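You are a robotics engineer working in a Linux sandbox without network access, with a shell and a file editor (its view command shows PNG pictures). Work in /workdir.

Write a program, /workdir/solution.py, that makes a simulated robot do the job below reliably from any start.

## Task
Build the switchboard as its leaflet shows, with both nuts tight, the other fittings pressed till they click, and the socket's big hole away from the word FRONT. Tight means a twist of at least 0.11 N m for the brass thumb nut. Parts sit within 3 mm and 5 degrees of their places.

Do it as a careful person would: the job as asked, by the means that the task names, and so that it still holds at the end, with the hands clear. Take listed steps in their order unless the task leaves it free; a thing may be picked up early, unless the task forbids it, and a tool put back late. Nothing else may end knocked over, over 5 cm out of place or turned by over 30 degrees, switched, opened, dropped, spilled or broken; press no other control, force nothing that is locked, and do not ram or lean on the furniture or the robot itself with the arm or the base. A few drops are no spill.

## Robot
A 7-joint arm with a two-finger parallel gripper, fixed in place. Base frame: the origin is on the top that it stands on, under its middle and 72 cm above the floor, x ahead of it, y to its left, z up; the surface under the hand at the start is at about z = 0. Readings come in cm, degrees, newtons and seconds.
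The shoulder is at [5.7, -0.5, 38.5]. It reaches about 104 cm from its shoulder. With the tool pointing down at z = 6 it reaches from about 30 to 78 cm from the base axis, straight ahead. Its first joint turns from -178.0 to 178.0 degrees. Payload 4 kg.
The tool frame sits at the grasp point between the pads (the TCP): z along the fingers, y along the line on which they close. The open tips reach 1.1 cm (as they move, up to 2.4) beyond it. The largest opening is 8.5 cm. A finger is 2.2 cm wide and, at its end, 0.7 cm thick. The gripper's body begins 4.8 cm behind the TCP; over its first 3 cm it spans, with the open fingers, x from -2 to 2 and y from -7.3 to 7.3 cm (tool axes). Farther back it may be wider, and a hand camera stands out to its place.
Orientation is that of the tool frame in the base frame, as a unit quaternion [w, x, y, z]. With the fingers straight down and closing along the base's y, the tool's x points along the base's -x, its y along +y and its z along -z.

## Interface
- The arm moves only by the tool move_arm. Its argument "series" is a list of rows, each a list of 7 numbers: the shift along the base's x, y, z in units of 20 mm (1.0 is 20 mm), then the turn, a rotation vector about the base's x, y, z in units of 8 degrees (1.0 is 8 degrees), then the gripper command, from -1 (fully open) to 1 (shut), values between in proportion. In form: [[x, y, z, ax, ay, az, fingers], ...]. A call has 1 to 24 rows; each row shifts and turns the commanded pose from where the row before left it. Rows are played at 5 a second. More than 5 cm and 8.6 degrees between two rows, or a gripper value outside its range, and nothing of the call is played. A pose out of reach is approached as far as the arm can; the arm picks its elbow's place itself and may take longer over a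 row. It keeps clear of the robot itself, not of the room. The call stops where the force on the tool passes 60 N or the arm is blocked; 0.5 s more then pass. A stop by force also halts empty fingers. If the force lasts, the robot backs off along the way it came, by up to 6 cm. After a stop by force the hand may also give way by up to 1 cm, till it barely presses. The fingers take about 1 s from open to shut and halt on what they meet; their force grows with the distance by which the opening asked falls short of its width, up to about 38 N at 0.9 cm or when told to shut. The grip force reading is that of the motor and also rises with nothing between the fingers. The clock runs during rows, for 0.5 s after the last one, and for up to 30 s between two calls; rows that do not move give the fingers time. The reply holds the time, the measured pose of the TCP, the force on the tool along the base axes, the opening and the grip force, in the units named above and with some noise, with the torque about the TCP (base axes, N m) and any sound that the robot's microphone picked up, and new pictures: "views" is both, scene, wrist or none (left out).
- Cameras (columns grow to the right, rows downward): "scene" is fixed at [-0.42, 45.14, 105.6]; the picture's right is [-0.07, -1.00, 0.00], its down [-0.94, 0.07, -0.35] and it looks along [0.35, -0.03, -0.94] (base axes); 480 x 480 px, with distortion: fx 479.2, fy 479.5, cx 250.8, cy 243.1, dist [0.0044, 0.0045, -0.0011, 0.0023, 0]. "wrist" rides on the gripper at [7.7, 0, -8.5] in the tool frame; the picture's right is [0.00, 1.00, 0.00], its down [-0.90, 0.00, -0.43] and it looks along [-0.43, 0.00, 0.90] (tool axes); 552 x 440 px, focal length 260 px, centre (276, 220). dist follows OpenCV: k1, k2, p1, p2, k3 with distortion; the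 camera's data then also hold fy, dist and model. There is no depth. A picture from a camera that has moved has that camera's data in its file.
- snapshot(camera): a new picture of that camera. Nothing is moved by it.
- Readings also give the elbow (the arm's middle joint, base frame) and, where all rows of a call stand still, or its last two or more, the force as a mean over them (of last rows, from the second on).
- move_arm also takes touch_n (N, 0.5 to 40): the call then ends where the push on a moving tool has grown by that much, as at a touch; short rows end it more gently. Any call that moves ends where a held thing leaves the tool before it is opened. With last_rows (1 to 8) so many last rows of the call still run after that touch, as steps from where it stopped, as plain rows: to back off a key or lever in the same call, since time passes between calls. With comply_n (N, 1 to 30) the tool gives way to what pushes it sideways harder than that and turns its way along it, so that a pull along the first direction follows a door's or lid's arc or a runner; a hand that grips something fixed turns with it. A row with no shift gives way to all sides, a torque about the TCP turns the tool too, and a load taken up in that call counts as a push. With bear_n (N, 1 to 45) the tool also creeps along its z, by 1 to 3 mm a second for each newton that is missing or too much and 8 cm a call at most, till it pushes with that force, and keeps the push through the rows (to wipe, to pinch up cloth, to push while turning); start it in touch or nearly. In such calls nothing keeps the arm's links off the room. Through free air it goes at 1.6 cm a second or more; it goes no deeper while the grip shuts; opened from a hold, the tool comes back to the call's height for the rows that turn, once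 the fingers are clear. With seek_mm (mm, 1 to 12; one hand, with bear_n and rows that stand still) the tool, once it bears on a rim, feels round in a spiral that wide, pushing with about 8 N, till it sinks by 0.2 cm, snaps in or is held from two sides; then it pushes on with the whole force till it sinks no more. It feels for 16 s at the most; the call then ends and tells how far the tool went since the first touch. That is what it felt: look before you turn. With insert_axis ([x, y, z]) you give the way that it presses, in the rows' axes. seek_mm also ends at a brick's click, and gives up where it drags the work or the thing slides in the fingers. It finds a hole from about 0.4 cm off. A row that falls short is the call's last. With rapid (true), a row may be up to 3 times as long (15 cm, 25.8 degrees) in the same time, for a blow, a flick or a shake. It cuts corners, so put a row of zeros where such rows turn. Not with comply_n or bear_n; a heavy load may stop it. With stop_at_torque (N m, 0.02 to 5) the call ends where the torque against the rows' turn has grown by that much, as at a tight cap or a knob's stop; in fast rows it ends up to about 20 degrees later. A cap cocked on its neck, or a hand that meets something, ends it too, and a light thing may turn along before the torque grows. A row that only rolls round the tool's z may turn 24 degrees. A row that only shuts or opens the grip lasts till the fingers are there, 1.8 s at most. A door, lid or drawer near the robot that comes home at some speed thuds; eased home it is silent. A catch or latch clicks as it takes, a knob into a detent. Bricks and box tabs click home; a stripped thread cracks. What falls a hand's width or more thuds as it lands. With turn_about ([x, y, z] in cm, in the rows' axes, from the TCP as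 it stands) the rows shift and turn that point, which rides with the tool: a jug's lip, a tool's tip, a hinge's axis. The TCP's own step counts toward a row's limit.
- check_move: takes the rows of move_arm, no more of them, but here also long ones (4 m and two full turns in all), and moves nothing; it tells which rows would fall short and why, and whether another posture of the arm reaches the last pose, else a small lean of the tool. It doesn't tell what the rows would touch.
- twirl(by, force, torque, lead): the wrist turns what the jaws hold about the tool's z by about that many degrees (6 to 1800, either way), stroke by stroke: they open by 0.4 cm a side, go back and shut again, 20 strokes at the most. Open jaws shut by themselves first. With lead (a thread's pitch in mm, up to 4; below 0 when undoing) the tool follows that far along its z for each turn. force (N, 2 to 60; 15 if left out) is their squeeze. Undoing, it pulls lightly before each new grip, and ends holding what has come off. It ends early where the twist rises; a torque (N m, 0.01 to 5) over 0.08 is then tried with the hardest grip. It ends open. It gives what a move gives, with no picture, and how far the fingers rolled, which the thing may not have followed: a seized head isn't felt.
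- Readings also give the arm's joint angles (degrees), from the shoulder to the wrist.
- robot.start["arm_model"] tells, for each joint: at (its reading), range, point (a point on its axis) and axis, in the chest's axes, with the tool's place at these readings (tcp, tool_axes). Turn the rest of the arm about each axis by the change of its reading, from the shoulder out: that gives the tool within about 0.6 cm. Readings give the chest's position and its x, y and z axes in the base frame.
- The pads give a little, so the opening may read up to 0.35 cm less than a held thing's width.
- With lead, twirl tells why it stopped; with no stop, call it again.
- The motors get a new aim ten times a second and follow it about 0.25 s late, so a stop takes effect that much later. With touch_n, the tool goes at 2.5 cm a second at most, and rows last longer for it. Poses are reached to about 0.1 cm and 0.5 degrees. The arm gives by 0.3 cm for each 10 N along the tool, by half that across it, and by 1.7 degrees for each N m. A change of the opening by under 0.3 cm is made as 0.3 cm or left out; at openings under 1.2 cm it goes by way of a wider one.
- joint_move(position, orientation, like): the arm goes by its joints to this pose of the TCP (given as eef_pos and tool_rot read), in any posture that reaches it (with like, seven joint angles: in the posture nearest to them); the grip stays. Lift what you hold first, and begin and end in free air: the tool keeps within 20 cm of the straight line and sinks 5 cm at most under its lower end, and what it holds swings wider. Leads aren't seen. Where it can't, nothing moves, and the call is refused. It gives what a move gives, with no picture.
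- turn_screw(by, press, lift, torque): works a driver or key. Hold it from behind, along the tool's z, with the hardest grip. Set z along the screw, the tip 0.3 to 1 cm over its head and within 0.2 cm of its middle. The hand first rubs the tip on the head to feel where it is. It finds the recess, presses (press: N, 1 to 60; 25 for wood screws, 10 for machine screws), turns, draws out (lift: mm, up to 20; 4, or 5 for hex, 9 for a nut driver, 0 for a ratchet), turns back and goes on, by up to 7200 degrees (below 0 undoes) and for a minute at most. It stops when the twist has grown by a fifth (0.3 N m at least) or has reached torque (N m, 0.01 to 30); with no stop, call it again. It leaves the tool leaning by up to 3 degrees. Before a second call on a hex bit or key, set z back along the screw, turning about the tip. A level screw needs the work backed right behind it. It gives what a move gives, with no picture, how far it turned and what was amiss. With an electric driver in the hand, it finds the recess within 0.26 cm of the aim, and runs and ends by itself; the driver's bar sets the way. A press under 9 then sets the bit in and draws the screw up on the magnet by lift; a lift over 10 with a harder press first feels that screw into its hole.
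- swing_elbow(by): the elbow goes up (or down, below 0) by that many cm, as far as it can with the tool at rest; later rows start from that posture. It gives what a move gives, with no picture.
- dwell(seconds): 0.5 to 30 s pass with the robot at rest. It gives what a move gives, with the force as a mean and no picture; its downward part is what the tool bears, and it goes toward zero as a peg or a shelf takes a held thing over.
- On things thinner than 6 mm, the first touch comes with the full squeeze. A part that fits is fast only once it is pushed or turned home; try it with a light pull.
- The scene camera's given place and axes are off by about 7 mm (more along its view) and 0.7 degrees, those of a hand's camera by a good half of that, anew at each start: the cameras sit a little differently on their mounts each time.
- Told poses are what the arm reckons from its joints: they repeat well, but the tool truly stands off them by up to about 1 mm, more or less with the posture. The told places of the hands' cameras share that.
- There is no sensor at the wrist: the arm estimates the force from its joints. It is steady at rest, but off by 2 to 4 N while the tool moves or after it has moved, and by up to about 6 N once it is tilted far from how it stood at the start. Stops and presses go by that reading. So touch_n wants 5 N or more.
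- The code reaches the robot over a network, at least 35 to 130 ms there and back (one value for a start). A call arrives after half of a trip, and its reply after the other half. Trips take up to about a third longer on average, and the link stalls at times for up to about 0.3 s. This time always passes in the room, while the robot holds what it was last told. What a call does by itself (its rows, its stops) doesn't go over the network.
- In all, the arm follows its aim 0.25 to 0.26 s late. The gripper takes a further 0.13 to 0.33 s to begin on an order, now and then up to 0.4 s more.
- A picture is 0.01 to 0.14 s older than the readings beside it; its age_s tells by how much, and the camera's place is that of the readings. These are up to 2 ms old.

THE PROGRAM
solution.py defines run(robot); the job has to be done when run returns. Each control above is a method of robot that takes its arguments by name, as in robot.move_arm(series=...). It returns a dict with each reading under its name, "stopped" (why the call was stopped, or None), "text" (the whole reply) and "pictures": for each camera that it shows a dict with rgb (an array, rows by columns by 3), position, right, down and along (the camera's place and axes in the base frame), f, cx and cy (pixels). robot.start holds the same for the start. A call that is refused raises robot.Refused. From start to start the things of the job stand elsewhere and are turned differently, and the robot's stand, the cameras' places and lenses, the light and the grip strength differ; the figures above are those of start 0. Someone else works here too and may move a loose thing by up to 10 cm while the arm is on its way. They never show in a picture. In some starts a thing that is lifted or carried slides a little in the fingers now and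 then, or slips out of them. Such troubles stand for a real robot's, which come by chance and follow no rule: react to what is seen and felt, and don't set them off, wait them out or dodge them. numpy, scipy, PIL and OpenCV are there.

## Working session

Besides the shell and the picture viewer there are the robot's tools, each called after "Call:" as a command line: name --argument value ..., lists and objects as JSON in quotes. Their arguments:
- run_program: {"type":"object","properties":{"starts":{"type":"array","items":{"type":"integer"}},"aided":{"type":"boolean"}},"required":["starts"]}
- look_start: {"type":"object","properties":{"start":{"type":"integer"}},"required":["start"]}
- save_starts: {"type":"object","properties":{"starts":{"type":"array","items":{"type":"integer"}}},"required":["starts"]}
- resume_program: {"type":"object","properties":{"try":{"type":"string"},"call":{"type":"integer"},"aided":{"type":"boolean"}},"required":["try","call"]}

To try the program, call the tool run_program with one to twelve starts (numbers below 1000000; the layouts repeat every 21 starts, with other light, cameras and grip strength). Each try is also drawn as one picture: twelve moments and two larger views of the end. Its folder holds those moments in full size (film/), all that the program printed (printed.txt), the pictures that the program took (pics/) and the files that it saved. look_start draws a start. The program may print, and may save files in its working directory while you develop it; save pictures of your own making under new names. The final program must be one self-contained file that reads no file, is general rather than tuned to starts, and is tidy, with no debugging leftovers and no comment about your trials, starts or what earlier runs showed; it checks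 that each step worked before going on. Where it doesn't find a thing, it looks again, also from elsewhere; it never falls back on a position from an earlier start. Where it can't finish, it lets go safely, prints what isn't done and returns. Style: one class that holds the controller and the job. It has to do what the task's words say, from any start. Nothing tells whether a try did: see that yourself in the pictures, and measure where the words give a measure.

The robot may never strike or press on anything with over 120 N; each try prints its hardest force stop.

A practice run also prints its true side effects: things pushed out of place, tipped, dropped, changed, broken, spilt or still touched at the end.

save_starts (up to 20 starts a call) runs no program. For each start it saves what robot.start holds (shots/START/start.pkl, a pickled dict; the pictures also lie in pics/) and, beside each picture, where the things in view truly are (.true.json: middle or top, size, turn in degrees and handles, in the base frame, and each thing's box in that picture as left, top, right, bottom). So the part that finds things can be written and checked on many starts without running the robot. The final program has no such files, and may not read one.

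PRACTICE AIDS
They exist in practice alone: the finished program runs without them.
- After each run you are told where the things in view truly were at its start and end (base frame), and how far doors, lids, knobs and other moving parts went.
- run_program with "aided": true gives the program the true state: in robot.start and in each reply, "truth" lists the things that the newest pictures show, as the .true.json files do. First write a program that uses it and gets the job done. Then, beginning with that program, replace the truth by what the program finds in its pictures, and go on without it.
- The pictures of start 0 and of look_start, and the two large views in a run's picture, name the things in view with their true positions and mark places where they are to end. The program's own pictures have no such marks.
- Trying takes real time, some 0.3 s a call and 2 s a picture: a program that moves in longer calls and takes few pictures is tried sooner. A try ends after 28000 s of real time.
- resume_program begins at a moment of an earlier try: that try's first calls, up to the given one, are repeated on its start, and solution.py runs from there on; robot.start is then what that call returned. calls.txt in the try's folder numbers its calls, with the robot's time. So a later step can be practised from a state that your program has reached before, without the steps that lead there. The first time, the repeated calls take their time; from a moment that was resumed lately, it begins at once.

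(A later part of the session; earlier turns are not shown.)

Call:
look_start --start 7

```text
t: 0.0
eef_pos: [44.77, -31.17, 26.18]
tool_rot: [0.001, 0.0, 1.0, -0.001]
ft_force: [0.0, 0.0, 0.0]
moment: [0.0, 0.0, 0.0]
grip_width: 8.52
finger_force: 0.1
joint angles: [-30.9, 33.2, 12.7, 89.1, -8.1, 58.5, -134.2]
elbow: [25.59, -12.39, 73.6]
chest position: [-0.0, -0.01, 38.46]
chest axes: [[1.0, -0.0002, 0.0], [0.0002, 1.0, 0.0], [0.0, 0.0, 1.0]]
pictures: runs/002_start7/pics/000_scene.png, runs/002_start7/pics/000_wrist.png
```

View /workdir/runs/002_start7/pics/000_scene.png

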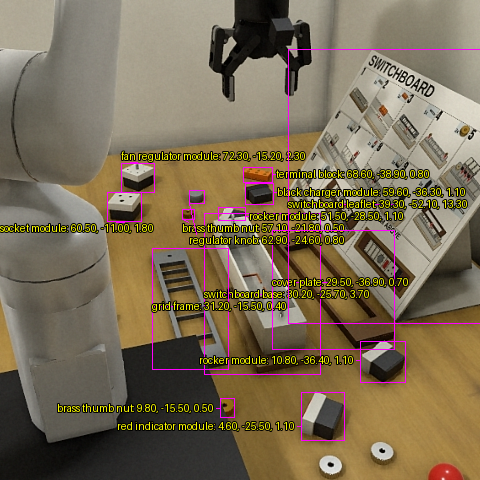

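Call:
save_starts --starts '[20,21,22,23,28,38,42,49]'

```text
shots/20: start.pkl, pics/000_scene.true.json, pics/000_wrist.true.json
shots/21: start.pkl, pics/000_scene.true.json, pics/000_wrist.true.json
shots/22: start.pkl, pics/000_scene.true.json, pics/000_wrist.true.json
shots/23: start.pkl, pics/000_scene.true.json, pics/000_wrist.true.json
shots/28: start.pkl, pics/000_scene.true.json, pics/000_wrist.true.json
shots/38: start.pkl, pics/000_scene.true.json, pics/000_wrist.true.json
shots/42: start.pkl, pics/000_scene.true.json, pics/000_wrist.true.json
shots/49: start.pkl, pics/000_scene.true.json, pics/000_wrist.true.json
```

```bash
cd /workdir; cat > show.py <<'E'
import pickle,json,sys,numpy as np
for i in map(int,sys.argv[1:]):
    d=pickle.load(open(f'shots/{i}/start.pkl','rb'))
    print(i,d['eef_pos'],d['tool_rot'],d['joint angles'],'cam',d['pictures']['scene']['position'],d['pictures']['scene']['f'])
    T={}
    for c in ('scene','wrist'):
        for t in json.load(open(f'shots/{i}/pics/000_{c}.true.json'))['things']:
            T[(t['name'],tuple(t['centre']))]=t
    print('    ',' | '.join(f"{t['name'][:9]} {t['centre'][0]:.0f},{t['centre'][1]:.0f},{t['centre'][2]} y{t['yaw']:.0f} t{t['tilt']}" for t in T.values()))
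E
python3 show.py 20 21 42 22 28 49 38; cat runs/002_start7/* 2>/dev/null | head; ls runs/*
```

```text
20 [4.77, 43.95, 29.17] [0.0, 0.0, 1.0, 0.0] [84.9, 24.8, -9.3, 97.6, 4.6, 58.0, 84.3] cam [  3.23  45.22 103.83] 525.4
     switchboa 29,28,3.7 y-90 t0 | grid fram 20,25,0.4 y-90 t0 | terminal  24,52,0.8 y-86 t0 | brass thu 31,48,0.5 y57 t0 | brass thu 33,2,0.5 y-102 t0 | rocker mo 42,63,1.1 y87 t87 | rocker mo 32,55,1.1 y59 t87 | rocker mo 14,32,1.1 y167 t87 | fan regul 9,45,2.3 y69 t0 | red indic 53,1,1.1 y-1 t87 | socket mo 52,62,1.8 y122 t0 | black cha 26,70,1.1 y81 t87 | cover pla 40,25,0.7 y-89 t0 | regulator 41,53,0.8 y-53 t0
21 [17.57, 42.3, 32.53] [0.0, 0.0, 1.0, 0.0] [68.4, 22.4, -8.7, 94.3, 3.7, 63.6, 102.0] cam [  4.2   65.1  103.45] 503.3
     switchboa 30,35,3.7 y-88 t0 | grid fram 20,32,0.4 y-90 t0 | terminal  27,70,0.8 y-75 t0 | brass thu 36,65,0.5 y-4 t0 | brass thu 21,12,0.5 y-52 t0 | rocker mo 22,57,1.1 y-92 t87 | rocker mo 53,77,1.1 y-58 t87 | rocker mo 38,12,1.1 y-80 t87 | fan regul 12,50,2.3 y51 t0 | red indic 53,9,1.1 y133 t87 | socket mo 24,80,1.8 y77 t0 | black cha 40,59,1.1 y55 t87 | cover pla 40,32,0.7 y-90 t0 | regulator 12,36,0.8 y-139 t0
42 [28.6, 30.71, 32.66] [0.0, -0.001, 1.0, 0.001] [48.7, 15.1, -5.9, 104.7, 1.8, 60.3, 124.8] cam [ 5.44 64.73 54.62] 199.6
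     switchboa 30,35,3.7 y-88 t0 | grid fram 20,32,0.4 y-90 t0 | terminal  27,70,0.8 y-75 t0 | brass thu 36,65,0.5 y-4 t0 | brass thu 21,12,0.5 y-52 t0 | rocker mo 22,57,1.1 y-92 t87 | rocker mo 53,77,1.1 y-58 t87 | rocker mo 38,12,1.1 y-80 t87 | fan regul 12,50,2.3 y51 t0 | red indic 53,9,1.1 y133 t87 | socket mo 24,80,1.8 y77 t0 | black cha 40,59,1.1 y55 t87 | cover pla 40,32,0.7 y-90 t0 | regulator 12,36,0.8 y-139 t0 | switchboa 57,46,13.3 y-88 t0 | steel thu 29,4,0.5 y-90 t0
22 [55.04, 18.54, 27.56] [0.0, 0.0, 1.0, 0.0] [0.0, 40.8, -36.9, 80.5, 25.3, 67.0, 139.9] cam [-10.92  -1.95  84.77] 449.3
     switchboa 31,30,3.7 y-88 t0 | grid fram 19,30,0.4 y-99 t0 | terminal  35,51,0.8 y-46 t0 | brass thu 19,48,0.5 y103 t0 | rocker mo 26,51,1.1 y-45 t87 | fan regul 45,69,2.3 y3 t0 | red indic 44,10,1.1 y114 t87 | socket mo 28,60,1.8 y-177 t0 | cover pla 41,30,0.7 y-90 t0 | regulator 31,77,0.8 y-52 t0 | switchboa 56,37,13.3 y-91 t0 | steel thu 35,-2,0.5 y-90 t0 | ball top 39,-7,1.6 y-90 t0
28 [49.25, -23.79, 29.57] [0.001, 0.001, 1.0, 0.0] [-10.8, 32.0, 28.9, 87.3, -16.4, 64.9, -137.0] cam [-23.86   1.02  75.91] 584.1
     switchboa 30,-26,3.7 y178 t0 | grid fram 31,-16,0.4 y179 t0 | terminal  69,-39,0.8 y50 t0 | brass thu 57,-22,0.5 y88 t0 | brass thu 10,-16,0.5 y153 t0 | rocker mo 30,-2,1.1 y-25 t87 | rocker mo 52,-28,1.1 y-122 t87 | rocker mo 11,-36,1.1 y-156 t87 | fan regul 72,-15,2.3 y-52 t0 | red indic 5,-26,1.1 y-132 t87 | socket mo 60,-11,1.8 y62 t0 | black cha 60,-36,1.1 y-173 t87 | cover pla 30,-37,0.7 y-177 t0 | regulator 63,-25,0.8 y-153 t0 | switchboa 39,-52,13.3 y-180 t0
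49 [38.73, -21.31, 26.37] [0.001, 0.0, 1.0, -0.001] [-14.5, 21.8, 24.9, 110.2, -11.7, 50.3, -134.7] cam [-60.78  80.4   98.99] 667.4
     switchboa 30,-26,3.7 y178 t0 | grid fram 31,-16,0.4 y179 t0 | terminal  69,-39,0.8 y50 t0 | brass thu 57,-22,0.5 y88 t0 | rocker mo 30,-2,1.1 y-25 t87 | rocker mo 52,-28,1.1 y-122 t87 | rocker mo 11,-36,1.1 y-156 t87 | fan regul 72,-15,2.3 y-52 t0 | red indic 5,-26,1.1 y-132 t87 | socket mo 60,-11,1.8 y62 t0 | black cha 60,-36,1.1 y-173 t87 | cover pla 30,-37,0.7 y-177 t0 | regulator 63,-25,0.8 y-153 t0 | switchboa 39,-52,13.3 y-180 t0
38 [41.09, -32.33, 31.11] [-0.001, -0.001, 1.0, -0.001] [-38.8, 27.5, 6.0, 88.5, -3.0, 64.2, -134.5] cam [ 36.36   8.39 104.8 ] 562.1
     switchboa 31,-27,3.7 y-180 t0 | grid fram 27,-13,0.4 y176 t0 | terminal  54,-37,0.8 y-94 t0 | brass thu 47,-13,0.5 y-56 t0 | brass thu 4,-20,0.5 y-177 t0 | rocker mo 74,-31,1.1 y-40 t87 | rocker mo 61,-16,1.1 y10 t87 | rocker mo 7,-48,1.1 y123 t87 | fan regul 65,-29,2.3 y-97 t0 | red indic 4,-26,1.1 y-129 t87 | socket mo 67,-41,1.8 y125 t0 | black cha 58,-28,1.1 y75 t87 | cover pla 32,-37,0.7 y-179 t0 | regulator 51,-28,0.8 y143 t0 | switchboa 39,-52,13.3 y-179 t0
pics
```

```bash
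cd /workdir; cat > base.py <<'E'
import time
import numpy as np
from scipy.spatial.transform import Rotation as Rot

def quat_R(q): return Rot.from_quat([q[1],q[2],q[3],q[0]]).as_matrix()
def R_quat(R):
    q=Rot.from_matrix(R).as_quat(); return [float(q[3]),float(q[0]),float(q[1]),float(q[2])]
def rot(axis,deg):
    a=np.asarray(axis,float); return Rot.from_rotvec(a/np.linalg.norm(a)*np.radians(deg)).as_matrix()
DOWN=np.diag([-1.,1,-1])
def down(yaw,pitch=0): return rot([0,0,1],yaw)@rot([0,1,0],-pitch)@DOWN
CAM=np.array([7.7,0,-8.5])
class Arm:
    def __init__(s,robot):
        s.r=robot; s.g=-1.; s.take(robot.start)
    def take(s,o):
        s.o=o; s.p=np.array(o['eef_pos'],float); s.R=quat_R(o['tool_rot']); return o
    def rows(s,p,R,g,step=4.5,ang=8.):
        d=np.asarray(p,float)-s.p; w=np.degrees(Rot.from_matrix(R@s.R.T).as_rotvec())
        n=max(1,int(np.ceil(max(np.linalg.norm(d)/step,np.linalg.norm(w)/ang))))
        return [[*map(float,d/n/2),*map(float,w/n/8),g]]*n
    def go(s,p=None,R=None,g=None,views=None,step=4.5,ang=8.,hold=0,**k):
        p=s.p if p is None else p; R=s.R if R is None else R
        if g is not None: s.g=float(g)
        rows=s.rows(p,R,s.g,step,ang)+[[0,0,0,0,0,0,s.g]]*hold
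        while rows:
            kk=dict(k)
            if views and len(rows)<=24: kk['views']=views
            o=s.take(s.r.move_arm(series=rows[:24],**kk)); rows=rows[24:]
            if o['stopped']: break
        print('go',np.round(p,2),'->',s.p,'err',np.round(s.p-p,2),round(np.degrees(Rot.from_matrix(R@s.R.T).magnitude()),2),'F',o['ft_force'],'w',o['grip_width'],o['joint angles'],o['stopped'])
        return o
E
cat base.py > solution.py; cat >> solution.py <<'E'
def run(robot):
    a=Arm(robot)
    o=a.go([40,5,36],down(0)); print(o['text']); print(o.keys())
    a.go([40,45,36],down(0),views='both')
    # leaflet
    for y in (59,46,33):
        a.go([50,y,29],down(0,38),views='wrist',g=-1)
    for y in (33,46,59):
        a.go([45,y,19],down(0,28),views='wrist')
    a.go([35,45,30],down(0))
    for y in (45,35,25):
        a.go([33,y,13],down(0),views='wrist')
    o=a.go([33,35,25],down(0,-25),views='wrist')
    print(o['text'])
    print(robot.check_move(series=[[0,0,-5,0,0,0,-1]]))
    o=robot.snapshot(camera='wrist'); print(o.keys(), o['text'])
E
```

```text
(no output)
```

Call:
run_program --starts '[0]'

```text
start 0: the program ran to its end; ended at 22 s after 15 calls; force stops 0; side effects: none; picture: runs/004_start0/film.png
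truly, at the start (base frame, cm): switchboard base middle [29.6, 35.3, 3.7], turned -88.0 degrees; grid frame middle [20.1, 32.2, 0.4], turned -90.0 degrees; terminal block middle [27.1, 70.2, 0.8], turned -75.0 degrees; brass thumb nut middle [36.0, 64.8, 0.5], turned -4.0 degrees; brass thumb nut middle [21.4, 11.8, 0.5], turned -52.0 degrees; rocker module middle [21.6, 56.6, 1.1], turned -92.0 degrees; rocker module middle [52.7, 77.3, 1.1], turned -58.0 degrees; rocker module middle [38.2, 12.5, 1.1], turned -80.0 degrees; fan regulator module middle [12.4, 49.5, 2.3], turned 51.0 degrees; red indicator module middle [52.8, 8.8, 1.1], turned 133.0 degrees; socket module middle [23.9, 79.8, 1.8], turned 77.0 degrees; black charger module middle [39.7, 59.4, 1.1], turned 55.0 degrees; cover plate middle [40.1, 31.5, 0.7], turned -90.0 degrees; regulator knob middle [12.2, 35.5, 0.8], turned -139.0 degrees; arcade stick leaflet middle [58.1, -20.5, 13.3], turned -90.0 degrees; ball top middle [38.8, -2.2, 1.6], turned -90.0 degrees
truly, at the end (base frame, cm): switchboard base middle [29.6, 35.3, 3.7], turned -88.0 degrees; grid frame middle [20.1, 32.2, 0.4], turned -90.0 degrees; terminal block middle [27.1, 70.2, 0.8], turned -75.0 degrees; brass thumb nut middle [36.0, 64.8, 0.5], turned -4.0 degrees; brass thumb nut middle [21.4, 11.8, 0.5], turned -52.0 degrees; rocker module middle [21.6, 56.6, 1.1], turned -92.0 degrees; rocker module middle [52.7, 77.3, 1.1], turned -58.0 degrees; rocker module middle [38.2, 12.5, 1.1], turned -80.0 degrees; fan regulator module middle [12.4, 49.5, 2.3], turned 51.0 degrees; red indicator module middle [52.8, 8.8, 1.1], turned 133.0 degrees; socket module middle [23.9, 79.8, 1.8], turned 77.0 degrees; black charger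 module middle [39.7, 59.4, 1.1], turned 55.0 degrees; cover plate middle [40.1, 31.5, 0.7], turned -90.0 degrees; regulator knob middle [12.2, 35.5, 0.8], turned -139.0 degrees; switchboard leaflet middle [57.0, 45.8, 13.3], turned -88.0 degrees; steel thumb nut middle [34.8, 3.5, 0.5], turned -90.0 degrees
0.0], [0.0, 0.0, 1.0]]
dict_keys(['stopped', 'text', 't', 'eef_pos', 'tool_rot', 'ft_force', 'moment', 'grip_width', 'finger_force', 'joint angles', 'elbow', "joints allow a turn about the tool's z of", 'chest position', 'chest axes', 'pictures'])
go [40 45 36] -> [40.17 44.99 36.1 ] err [ 0.17 -0.01  0.1 ] 0.43 F [0.1, 0.1, 2.3] w 8.53 [30.1, 46.6, -53.6, 60.4, 35.3, 87.9, 105.3] None
go [50 59 29] -> [49.93 59.   28.99] err [-0.07  0.   -0.01] 0.37 F [0.7, 0.6, 2.5] w 8.53 [54.9, 58.3, -33.1, 52.5, 67.9, 73.8, 88.1] None
go [50 46 29] -> [50.02 46.07 28.9 ] err [ 0.02  0.07 -0.1 ] 0.31 F [0.9, 1.0, 1.6] w 8.53 [42.3, 44.2, -34.0, 84.4, 70.7, 62.4, 75.3] None
go [50 33 29] -> [49.92 33.03 29.11] err [-0.08  0.03  0.11] 0.42 F [0.6, 2.8, 0.9] w 8.53 [29.4, 31.6, -33.4, 107.4, 74.4, 49.1, 69.8] None
go [45 33 19] -> [45.08 33.   18.93] err [ 0.08  0.   -0.07] 0.16 F [0.4, 1.4, 1.9] w 8.53 [30.3, 40.6, -33.5, 111.5, 77.2, 44.5, 62.0] None
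go [45 46 19] -> [44.98 45.96 18.99] err [-0.02 -0.04 -0.01] 0.43 F [-0.7, 2.0, 0.2] w 8.53 [41.8, 50.6, -35.0, 88.3, 68.0, 56.5, 71.5] None
go [45 59 19] -> [44.99 59.   18.91] err [-0.01  0.   -0.09] 0.26 F [-1.3, 1.8, 1.9] w 8.53 [53.7, 63.5, -35.6, 57.3, 64.3, 69.0, 83.2] None
go [35 45 30] -> [35.04 45.06 30.11] err [0.04 0.06 0.11] 0.51 F [0.8, 0.1, 2.1] w 8.53 [29.5, 46.5, -55.7, 75.7, 38.1, 76.4, 95.2] None
go [33 45 13] -> [33.   44.99 12.9 ] err [ 0.   -0.01 -0.1 ] 0.32 F [-0.8, 0.0, 1.3] w 8.53 [33.8, 57.8, -46.3, 88.0, 47.7, 55.8, 85.1] None
go [33 35 13] -> [33.06 34.92 13.07] err [ 0.06 -0.08  0.07] 0.2 F [0.0, 1.1, 2.1] w 8.53 [22.7, 51.2, -46.8, 106.0, 51.4, 46.6, 82.9] None
go [33 25 13] -> [32.93 24.98 13.  ] err [-0.07 -0.02  0.  ] 0.11 F [-0.8, 2.0, 1.5] w 8.53 [11.3, 45.6, -45.8, 120.3, 55.5, 38.4, 84.2] None
go [33 35 25] -> [33.04 34.99 25.01] err [ 0.04 -0.01  0.01] 0.24 F [1.0, 0.5, 2.9] w 8.53 [10.4, 56.2, -62.2, 82.5, 25.6, 78.4, 108.8] None
t: 21.8
eef_pos: [33.04, 34.99, 25.01]
tool_rot: [-0.217, 0.0, 0.976, 0.002]
ft_force: [1.0, 0.5, 2.9]
moment: [-0.11, -0.32, 0.02]
grip_width: 8.53
finger_force: 0.1
joint angles: [10.4, 56.2, -62.2, 82.5, 25.6, 78.4, 108.8]
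elbow: [40.31, 5.42, 62.29]
joints allow a turn about the tool's z of: [360.0, -100.0]
chest position: [0.0, 0.01, 38.48]
chest axes: [[1.0, 0.0, 0.0], [0.0, 1.0, 0.0], [0.0, 0.0, 1.0]]
{'stopped': None, 'text': 'every row is in reach', 'every row is in reach': '', 'pictures': {}}
dict_keys(['stopped', 'text', 'taken', 'pictures']) taken
```

```bash
cd /workdir; ls runs/004_start0 runs/004_start0/*/; cat runs/004_start0/calls.txt | cut -c1-200
```

```text
runs/004_start0:
calls.txt
film
film.png
pics
printed.txt
solution.py

runs/004_start0/film/:
00_0s.png
01_0s.png
02_5s.png
03_5s.png
04_10s.png
05_10s.png
06_16s.png
07_16s.png
08_22s.png
09_22s.png
10_22s.png
11_22s.png

runs/004_start0/pics/:
000_scene.json
000_scene.png
000_wrist.json
000_wrist.png
002_scene.json
002_scene.png
002_wrist.json
002_wrist.png
003_wrist.json
003_wrist.png
004_wrist.json
004_wrist.png
005_wrist.json
005_wrist.png
007_wrist.json
007_wrist.png
008_wrist.json
008_wrist.png
009_wrist.json
009_wrist.png
012_wrist.json
012_wrist.png
013_wrist.json
013_wrist.png
014_wrist.json
014_wrist.png
015_wrist.json
015_wrist.png
018_wrist.json
018_wrist.png
1 1.4 s move_arm
2 4.6 s move_arm
3 6.4 s move_arm
4 8.4 s move_arm
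5 9.6 s move_arm
6 11.6 s move_arm
7 13.1 s move_arm
8 14.6 s move_arm
9 16.4 s move_arm
10 17.8 s move_arm
11 19.0 s move_arm
12 20.2 s move_arm
13 21.8 s move_arm
14 22.0 s check_move
15 22.1 s snapshot
```

View /workdir/runs/004_start0/film.png

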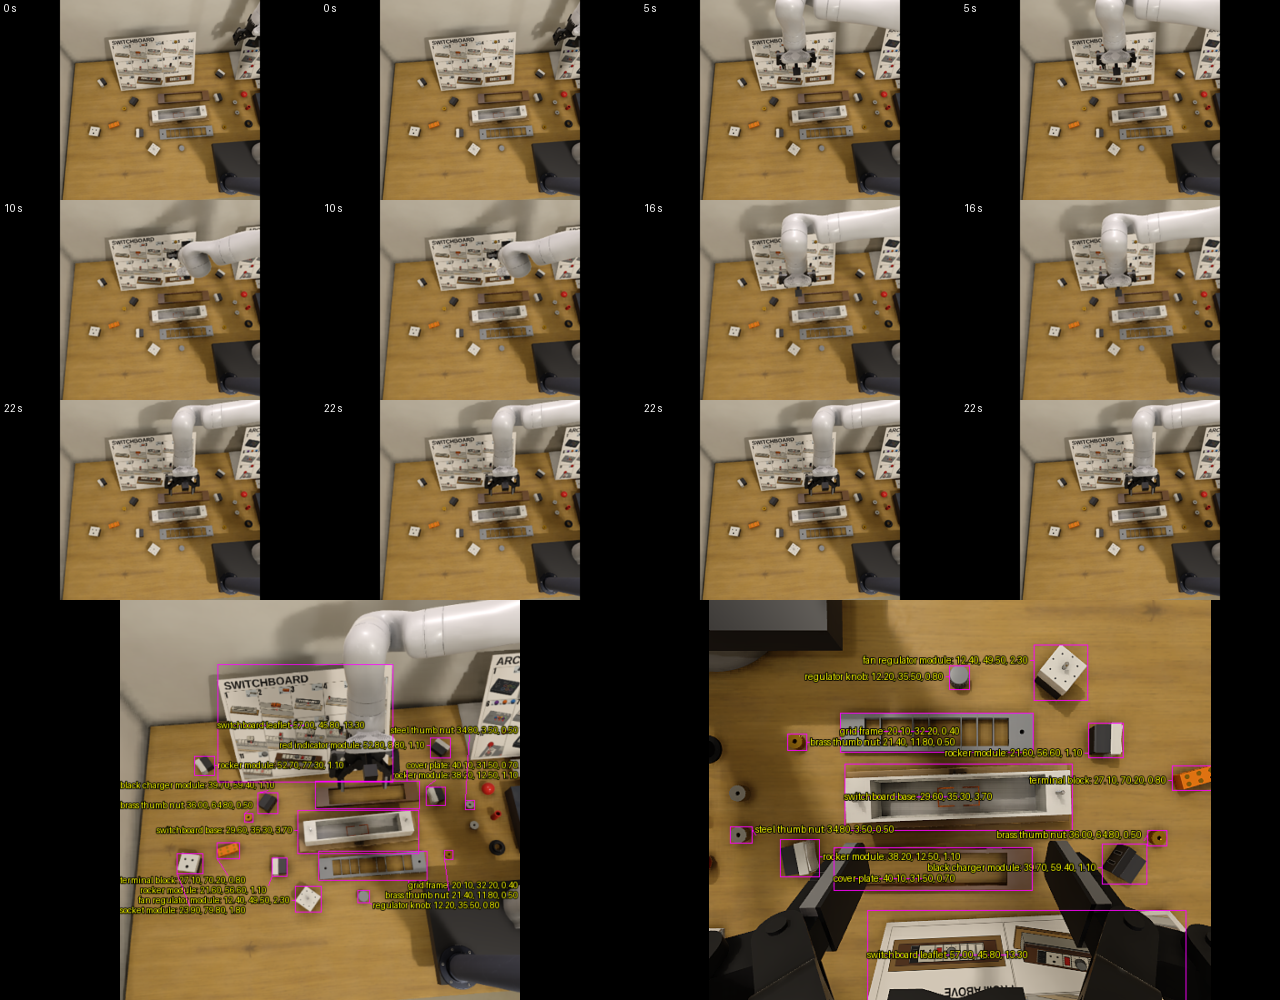

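```bash
cd /workdir; cat > mont.py <<'E'
import sys,cv2,numpy as np
# mont.py out cols scale rot files...
out,cols,sc,ro=sys.argv[1],int(sys.argv[2]),float(sys.argv[3]),int(sys.argv[4])
ims=[]
for f in sys.argv[5:]:
    crop=None
    if ':' in f: f,c=f.split(':'); crop=list(map(int,c.split(',')))
    im=cv2.imread(f)
    if crop: im=im[crop[1]:crop[3],crop[0]:crop[2]]
    if ro: im=im[::-1,::-1]
    im=cv2.resize(im,None,fx=sc,fy=sc,interpolation=cv2.INTER_CUBIC if sc>=1 else cv2.INTER_AREA)
    cv2.putText(im,f.split('/')[-1][:-4],(3,12),0,0.4,(0,255,255),1)
    ims.append(im)
h=max(i.shape[0] for i in ims); w=max(i.shape[1] for i in ims)
ims=[cv2.copyMakeBorder(i,0,h-i.shape[0],0,w-i.shape[1],0) for i in ims]
while len(ims)%cols: ims.append(ims[0]*0)
cv2.imwrite(out,np.vstack([np.hstack(ims[i:i+cols]) for i in range(0,len(ims),cols)]))
E
P=runs/004_start0/pics; python3 mont.py v/a.png 2 1.5 1 $P/003_wrist.png $P/005_wrist.png $P/009_wrist.png $P/007_wrist.png;  python3 mont.py v/b.png 2 1.5 1 $P/012_wrist.png $P/013_wrist.png $P/014_wrist.png $P/015_wrist.png
```

```text
(no output)
```

View /workdir/v/a.png

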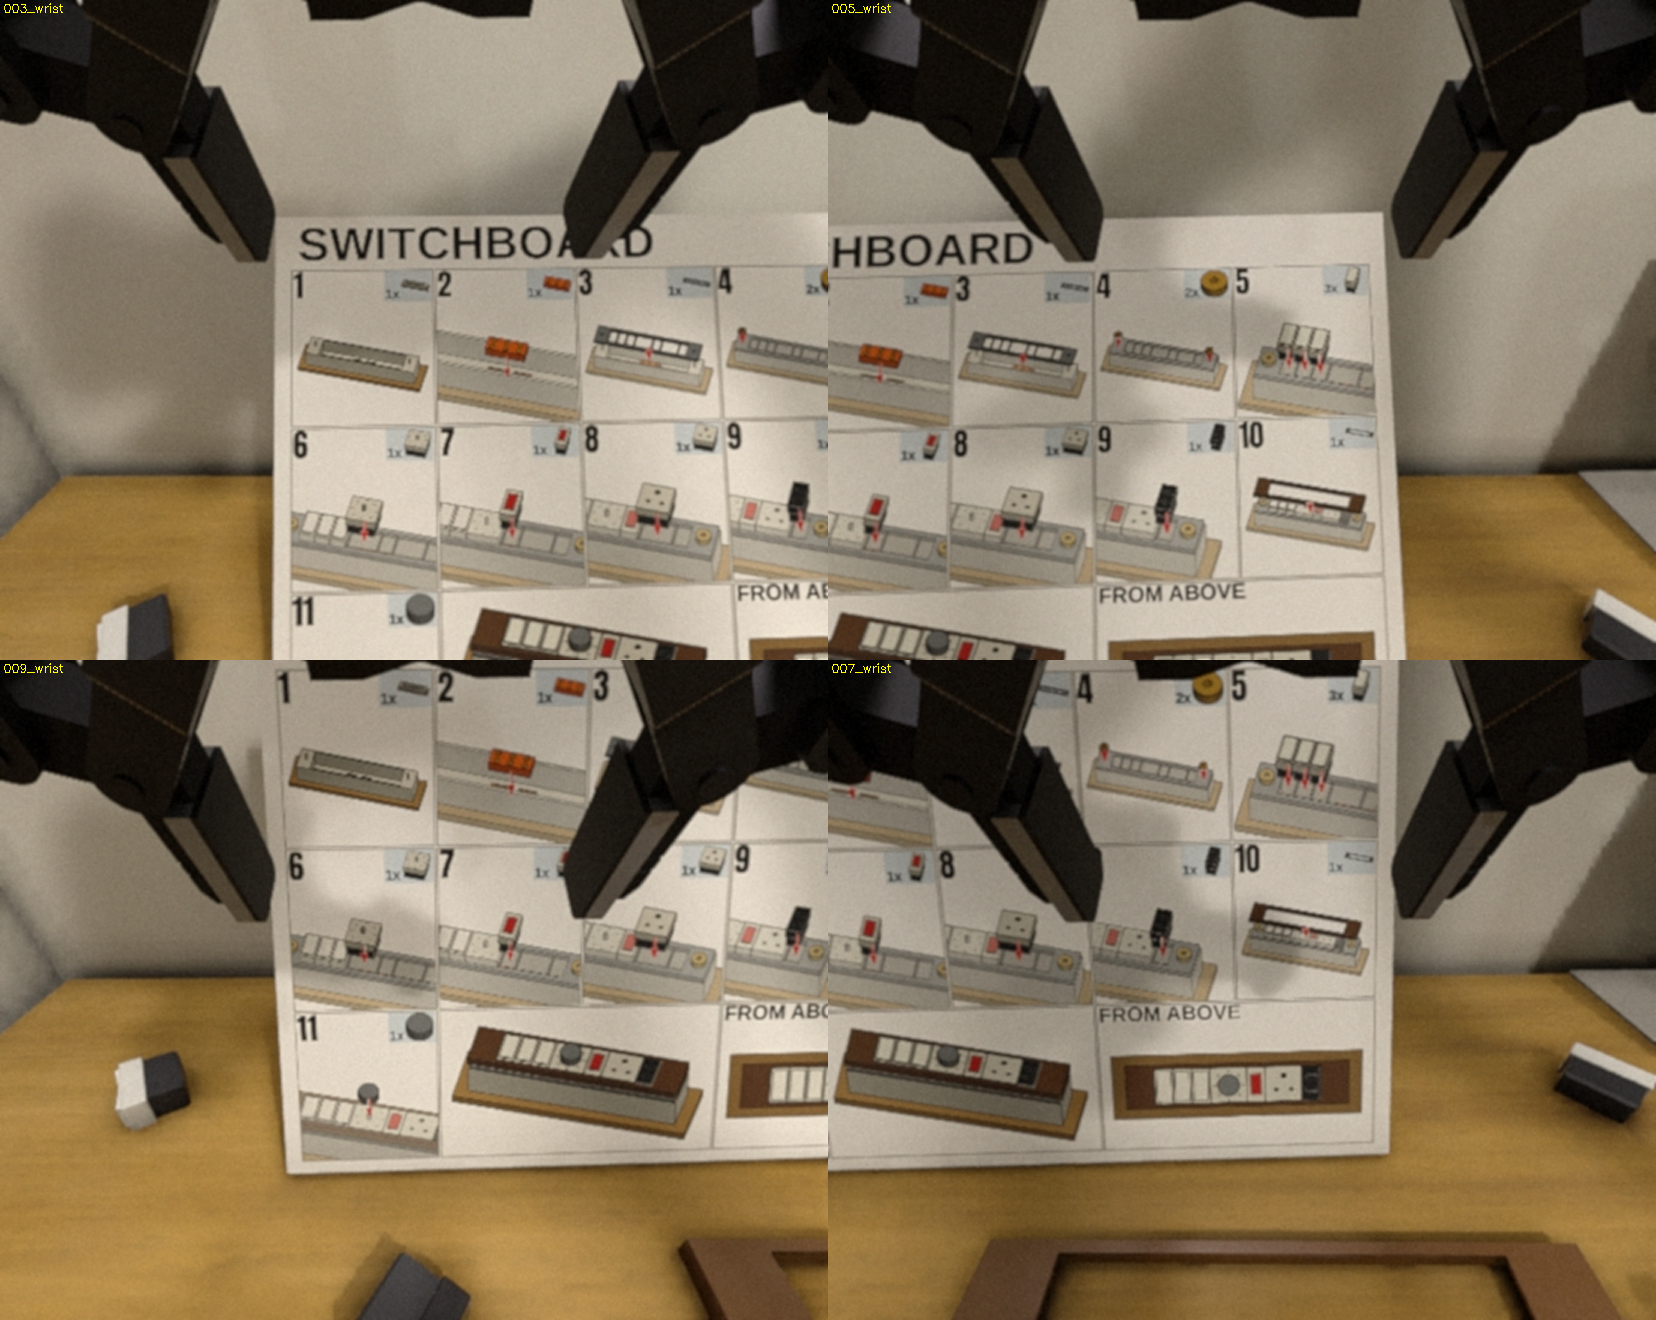

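View /workdir/v/b.png

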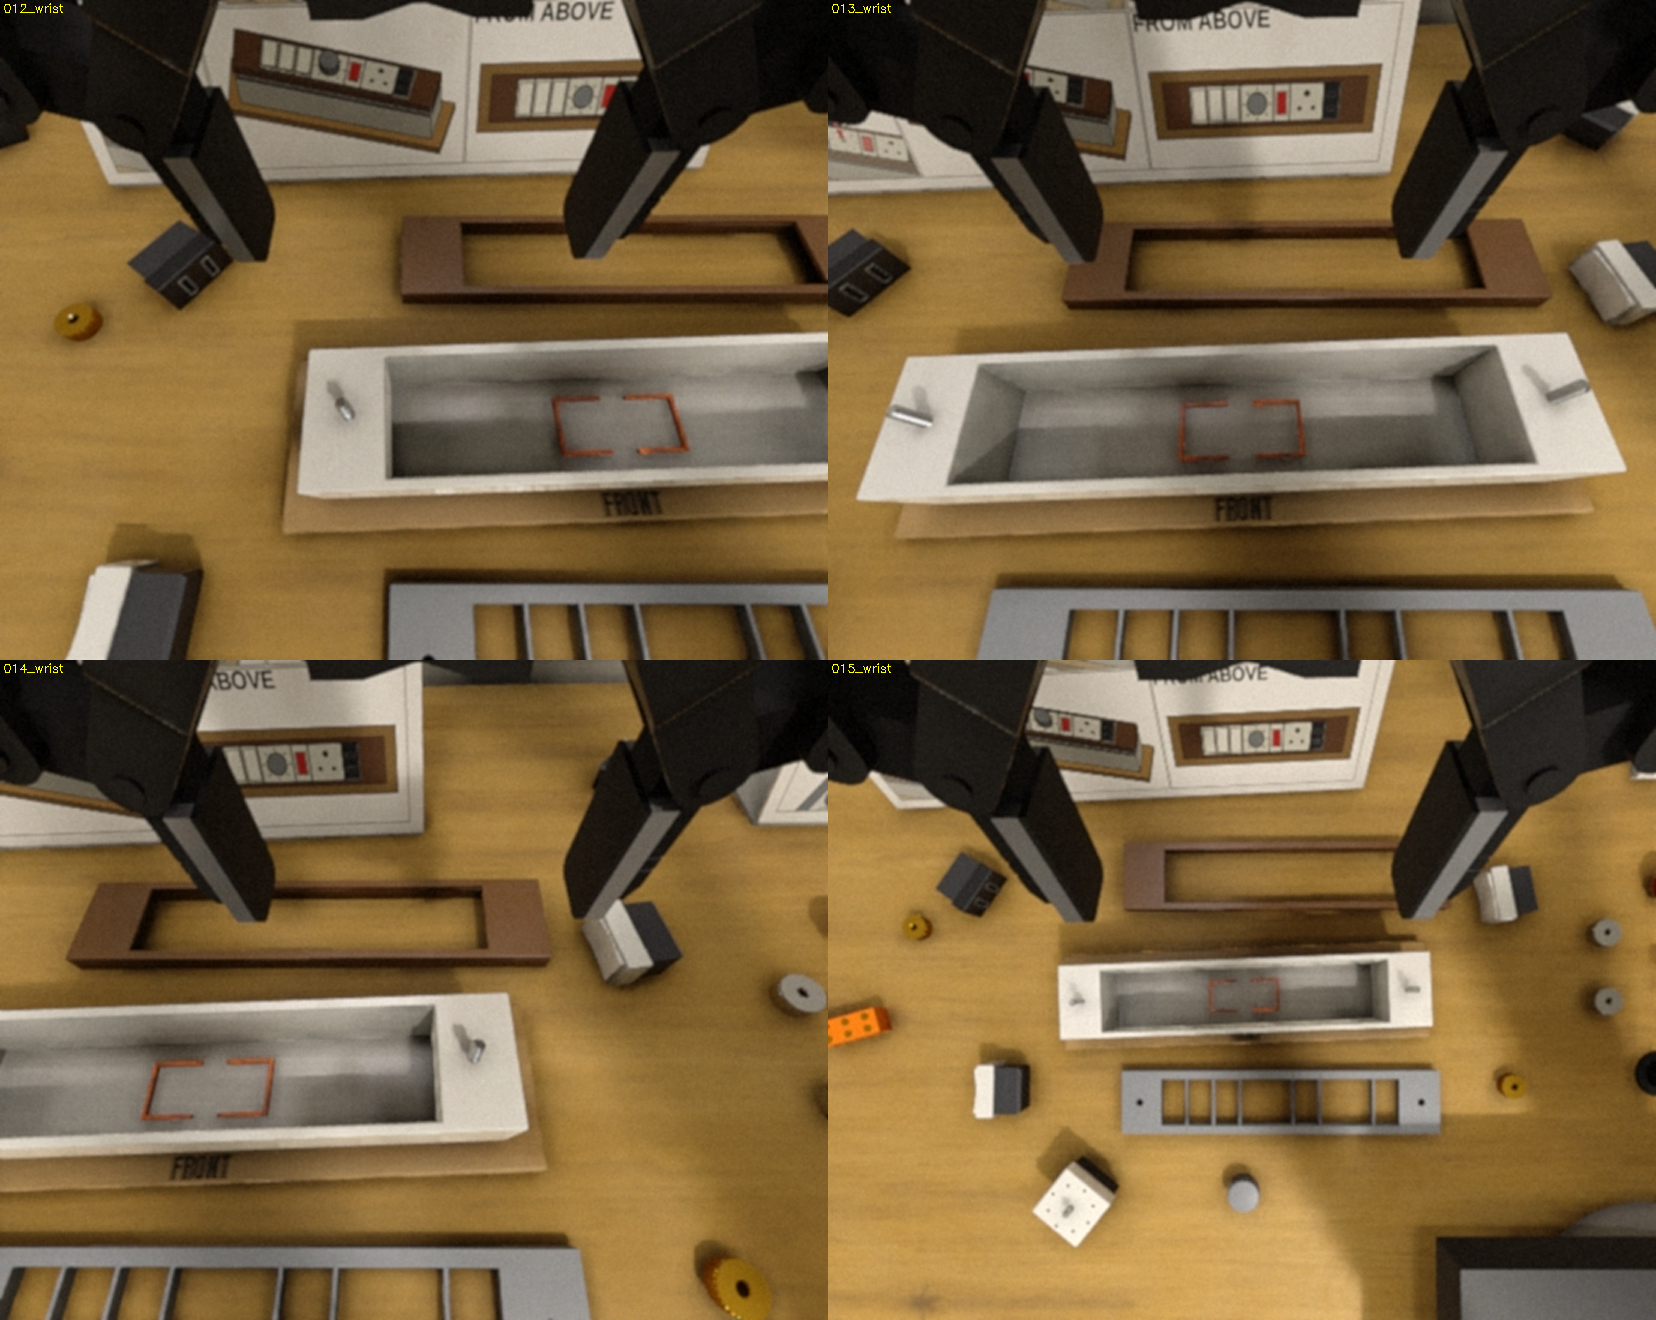

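```bash
cd /workdir; cat > kin.py <<'E'
import numpy as np,pickle
from scipy.spatial.transform import Rotation as Rot
np.set_printoptions(precision=3,suppress=True,linewidth=160)
for st in (0,1,7,14):
    d=pickle.load(open(f'shots/{st}/start.pkl','rb')); m=d['arm_model']
    T=np.eye(4); 
    print(st)
    for i in range(7):
        a=np.array(m['axis'][i]); a/=np.linalg.norm(a); p=np.array(m['point'][i])
        print('  ',T[:3,:3]@a, T[:3,:3]@p+T[:3,3])
        R=Rot.from_rotvec(a*np.radians(-m['at'][i])).as_matrix(); M=np.eye(4); M[:3,:3]=R; M[:3,3]=p-R@p
        T=T@M
    print('  tcp',T[:3,:3]@m['tcp']+T[:3,3]); print(T[:3,:3]@np.array(m['tool_axes']).T)
E
python3 kin.py
```

```text
0
   [0. 0. 1.] [  6.     0.   -12.83]
   [0. 1. 0.] [ 5.999 -0.533  0.   ]
   [-0.  0. -1.] [ 5.994 -1.176 21.044]
   [ 0.  1. -0.] [ 5.992 -0.543 42.079]
   [-0. -0. -1.] [ 5.991  0.096 62.924]
   [ 0.  1. -0.] [ 5.988  0.117 73.515]
   [-0. -0. -1.] [ 5.988  0.134 90.265]
  tcp [  5.988   0.129 104.465]
[[-1. -0.  0.]
 [ 0. -1.  0.]
 [ 0.  0.  1.]]
1
   [0. 0. 1.] [  6.     0.   -12.83]
   [-0.  1.  0.] [ 6.002 -0.541 -0.   ]
   [-0. -0. -1.] [ 6.001 -1.172 21.042]
   [-0.  1.  0.] [ 6.004 -0.537 42.076]
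   [-0.  0. -1.] [ 6.003  0.104 62.911]
   [ 0.  1. -0.] [ 6.005  0.119 73.507]
   [-0.  0. -1.] [ 6.005  0.134 90.257]
  tcp [  6.      0.137 104.457]
[[-1.  0.  0.]
 [-0. -1. -0.]
 [ 0. -0.  1.]]
7
   [0. 0. 1.] [  6.     0.   -12.83]
   [-0.  1.  0.] [ 5.996 -0.539  0.   ]
   [ 0.  0. -1.] [ 5.999 -1.178 21.043]
   [-0.  1. -0.] [ 5.995 -0.538 42.077]
   [ 0. -0. -1.] [ 5.989  0.095 62.92 ]
   [-0.  1.  0.] [ 5.983  0.115 73.516]
   [ 0.  0. -1.] [ 5.986  0.134 90.266]
  tcp [  5.989   0.137 104.466]
[[-1.  0. -0.]
 [-0. -1. -0.]
 [-0. -0.  1.]]
14
   [0. 0. 1.] [  6.     0.   -12.83]
   [0. 1. 0.] [ 5.999 -0.535  0.   ]
   [-0. -0. -1.] [ 6.005 -1.175 21.04 ]
   [-0.  1.  0.] [ 6.002 -0.534 42.08 ]
   [-0.  0. -1.] [ 6.005  0.097 62.925]
   [-0.  1. -0.] [ 6.004  0.113 73.516]
   [-0. -0. -1.] [ 6.005  0.137 90.256]
  tcp [  6.005   0.141 104.466]
[[-1.  0.  0.]
 [-0. -1.  0.]
 [ 0.  0.  1.]]
```

```bash
cd /workdir; cat base.py > solution.py; cat >> solution.py <<'E'
import pickle
def run(robot):
    a=Arm(robot); log=[]
    def shot(tag,p,R):
        o=a.go(p,R,views='wrist'); log.append((tag,{k:v for k,v in o.items()}))
    a.go([40,5,36],down(0)); a.go([33,35,30])
    def around(tag,c,z,yaws,back=1.0,up=None):
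        for k,y in enumerate(yaws):
            R=down(y); p=np.array([c[0],c[1],z])-R[:,0]*back
            if k==0 and up: a.go([a.p[0],a.p[1],up]); a.go([p[0],p[1],up],R)
            shot(tag,p,R)
    Y=[0,-90,-180]
    around('base',(29.6,35.3),12,[0,-60,-120,-180],2,up=22)
    around('studL',(29.2,47.5),10,Y[::-1],2)
    around('studR',(30,23),10,Y,2)
    around('grid',(20.1,32.2),10,Y[::-1],2)
    around('knob',(12.2,35.5),4,Y,2)
    around('reg',(12.4,49.5),7,Y[::-1],2,up=12)
    around('rock',(21.6,56.6),5,[30,-30,-90,-150,-210],2,up=12)
    around('term',(27.1,70.2),5,Y[::-1],2)
    around('sock',(23.9,79.8),6,Y,2,up=12)
    around('nut',(36,64.8),5,Y[::-1],2,up=12)
    around('chg',(39.7,59.4),6,[30,-30,-90],2)
    around('cover',(38,31.5),12,[0],0,up=16)
    a.go([33,35,30],down(0))
    for y in (59,52,45,38,31):
        shot('leaf',[48,y,9],down(0,12)) if False else None
    shot('leaf',[44,35,12],down(0,20))
    shot('leaf',[46,35,11],down(0,35))
    shot('leaf',[46,48,11],down(0,35))
    a.go([35,35,20],down(0))
    shot('stand',[25,25,22],down(-130))
    shot('stand',[32,10,22],down(-170))
    shot('red',[50,10,5],down(-170))
    shot('red',[52,9,5],down(-130))
    shot('red',[52,9,5],down(-90))
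    for g in (-1,-.5,0,.5,1):
        o=a.go([45,10,15],g=g,hold=6,views='both'); log.append(('fing',o))
    pickle.dump(log,open('log.pkl','wb'))
E
```

```text
(no output)
```

Call:
run_program --starts '[0]' --aided true

```text
start 0: the program ran to its end; ended at 143 s after 66 calls; force stops 0; side effects: none; picture: runs/005_start0/film.png
truly, at the start (base frame, cm): switchboard base middle [29.6, 35.3, 3.7], turned -88.0 degrees; grid frame middle [20.1, 32.2, 0.4], turned -90.0 degrees; terminal block middle [27.1, 70.2, 0.8], turned -75.0 degrees; brass thumb nut middle [36.0, 64.8, 0.5], turned -4.0 degrees; brass thumb nut middle [21.4, 11.8, 0.5], turned -52.0 degrees; rocker module middle [21.6, 56.6, 1.1], turned -92.0 degrees; rocker module middle [52.7, 77.3, 1.1], turned -58.0 degrees; rocker module middle [38.2, 12.5, 1.1], turned -80.0 degrees; fan regulator module middle [12.4, 49.5, 2.3], turned 51.0 degrees; red indicator module middle [52.8, 8.8, 1.1], turned 133.0 degrees; socket module middle [23.9, 79.8, 1.8], turned 77.0 degrees; black charger module middle [39.7, 59.4, 1.1], turned 55.0 degrees; cover plate middle [40.1, 31.5, 0.7], turned -90.0 degrees; regulator knob middle [12.2, 35.5, 0.8], turned -139.0 degrees; arcade stick leaflet middle [58.1, -20.5, 13.3], turned -90.0 degrees; ball top middle [38.8, -2.2, 1.6], turned -90.0 degrees
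truly, at the end (base frame, cm): switchboard base middle [29.6, 35.3, 3.7], turned -88.0 degrees; grid frame middle [20.1, 32.2, 0.4], turned -90.0 degrees; terminal block middle [27.1, 70.2, 0.8], turned -75.0 degrees; brass thumb nut middle [36.0, 64.8, 0.5], turned -4.0 degrees; brass thumb nut middle [21.4, 11.8, 0.5], turned -52.0 degrees; rocker module middle [21.6, 56.6, 1.1], turned -92.0 degrees; rocker module middle [52.7, 77.3, 1.1], turned -58.0 degrees; rocker module middle [38.2, 12.5, 1.1], turned -80.0 degrees; fan regulator module middle [12.4, 49.5, 2.3], turned 51.0 degrees; red indicator module middle [52.8, 8.8, 1.1], turned 133.0 degrees; socket module middle [23.9, 79.8, 1.8], turned 77.0 degrees; black charger module middle [39.7, 59.4, 1.1], turned 55.0 degrees; cover plate middle [40.1, 31.5, 0.7], turned -90.0 degrees; regulator knob middle [12.2, 35.5, 0.8], turned -139.0 degrees; steel thumb nut middle [34.8, 3.5, 0.5], turned -90.0 degrees; ball top middle [38.8, -2.2, 1.6], turned -90.0 degrees
 err [-0.09  0.    0.05] 0.2 F [-1.6, -0.6, 0.7] w 8.53 [68.7, 63.1, 26.4, 49.8, -25.0, 71.4, 42.4] None
go [38.  31.5 16. ] -> [38.04 31.44 16.03] err [ 0.04 -0.06  0.03] 0.32 F [2.7, 0.6, 0.6] w 8.53 [46.9, 37.4, 3.7, 105.0, -3.4, 37.6, 138.9] None
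go [38.  31.5 12. ] -> [37.98 31.49 11.99] err [-0.02 -0.01 -0.01] 0.5 F [0.1, 0.1, 1.0] w 8.53 [46.0, 42.3, 2.6, 105.6, -3.6, 32.5, 138.5] None
go [33 35 30] -> [32.98 35.03 30.09] err [-0.02  0.03  0.09] 0.49 F [-1.5, 1.8, 2.8] w 8.53 [54.7, 23.6, 3.1, 96.9, -1.1, 59.1, 128.8] None
go [44 35 12] -> [44.08 34.97 11.88] err [ 0.08 -0.03 -0.12] 0.47 F [0.3, 1.2, 0.7] w 8.53 [63.6, 45.2, 18.1, 107.1, 9.3, 17.2, 119.3] None
go [46 35 11] -> [45.91 35.   11.07] err [-0.09  0.    0.07] 0.38 F [0.7, 0.2, 1.3] w 8.53 [83.9, 54.9, 39.1, 114.2, 8.8, 0.6, 107.1] None
go [46 48 11] -> [45.99 47.97 10.91] err [-0.01 -0.03 -0.09] 0.38 F [-1.7, 1.3, 1.2] w 8.53 [85.3, 60.4, 35.0, 90.3, 8.1, 21.0, 103.1] None
go [35 35 20] -> [34.92 35.03 20.06] err [-0.08  0.03  0.06] 0.28 F [-0.3, 0.5, 2.4] w 8.53 [54.9, 33.6, 6.7, 102.2, -5.2, 44.3, 134.3] None
go [25 25 22] -> [25.16 25.   21.94] err [ 0.16  0.   -0.06] 0.51 F [0.3, 0.0, 0.0] w 8.53 [87.3, 21.8, 45.3, 127.6, -25.2, 39.1, 25.7] None
go [32 10 22] -> [31.98  9.97 22.02] err [-0.02 -0.03  0.02] 0.21 F [-0.2, 1.3, 1.2] w 8.53 [66.6, 20.7, 58.3, 133.6, -28.7, 38.8, 23.3] None
go [50 10  5] -> [50.    9.98  4.85] err [ 0.   -0.02 -0.15] 0.55 F [-2.1, 1.7, 2.7] w 8.53 [35.2, 56.0, 34.3, 106.4, -53.3, 35.4, 43.8] None
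go [52  9  5] -> [51.97  9.02  5.03] err [-0.03  0.02  0.03] 0.52 F [-1.4, -0.1, 1.8] w 8.53 [27.7, 54.4, 26.1, 103.0, -42.0, 32.5, 74.8] None
go [52  9  5] -> [52.05  9.01  5.01] err [0.05 0.01 0.01] 0.34 F [-1.5, -0.7, 3.2] w 8.53 [21.6, 52.9, 16.5, 102.6, -28.6, 28.5, 104.4] None
go [45 10 15] -> [45.   10.04 14.97] err [ 0.    0.04 -0.03] 0.27 F [0.4, 0.7, 2.1] w 8.53 [30.3, 36.2, 22.8, 114.8, -24.7, 33.5, 99.5] None
go [45 10 15] -> [44.98  9.95 14.98] err [-0.02 -0.05 -0.02] 0.0 F [0.3, 2.1, 1.4] w 6.45 [30.1, 36.2, 22.8, 114.9, -24.7, 33.5, 99.7] None
go [45 10 15] -> [45.02 10.04 15.08] err [0.02 0.04 0.08] 0.0 F [0.4, -0.2, 1.3] w 4.24 [30.3, 36.1, 22.9, 114.8, -24.6, 33.7, 99.4] None
go [45 10 15] -> [45.01  9.91 14.94] err [ 0.01 -0.09 -0.06] 0.0 F [1.3, 0.7, 1.2] w 2.13 [30.1, 36.2, 22.7, 114.9, -24.6, 33.4, 99.6] None
go [45 10 15] -> [45.02 10.05 15.07] err [0.02 0.05 0.07] 0.0 F [1.0, 0.0, 1.0] w 0.0 [30.3, 36.1, 22.8, 114.8, -24.5, 33.6, 99.4] None
```

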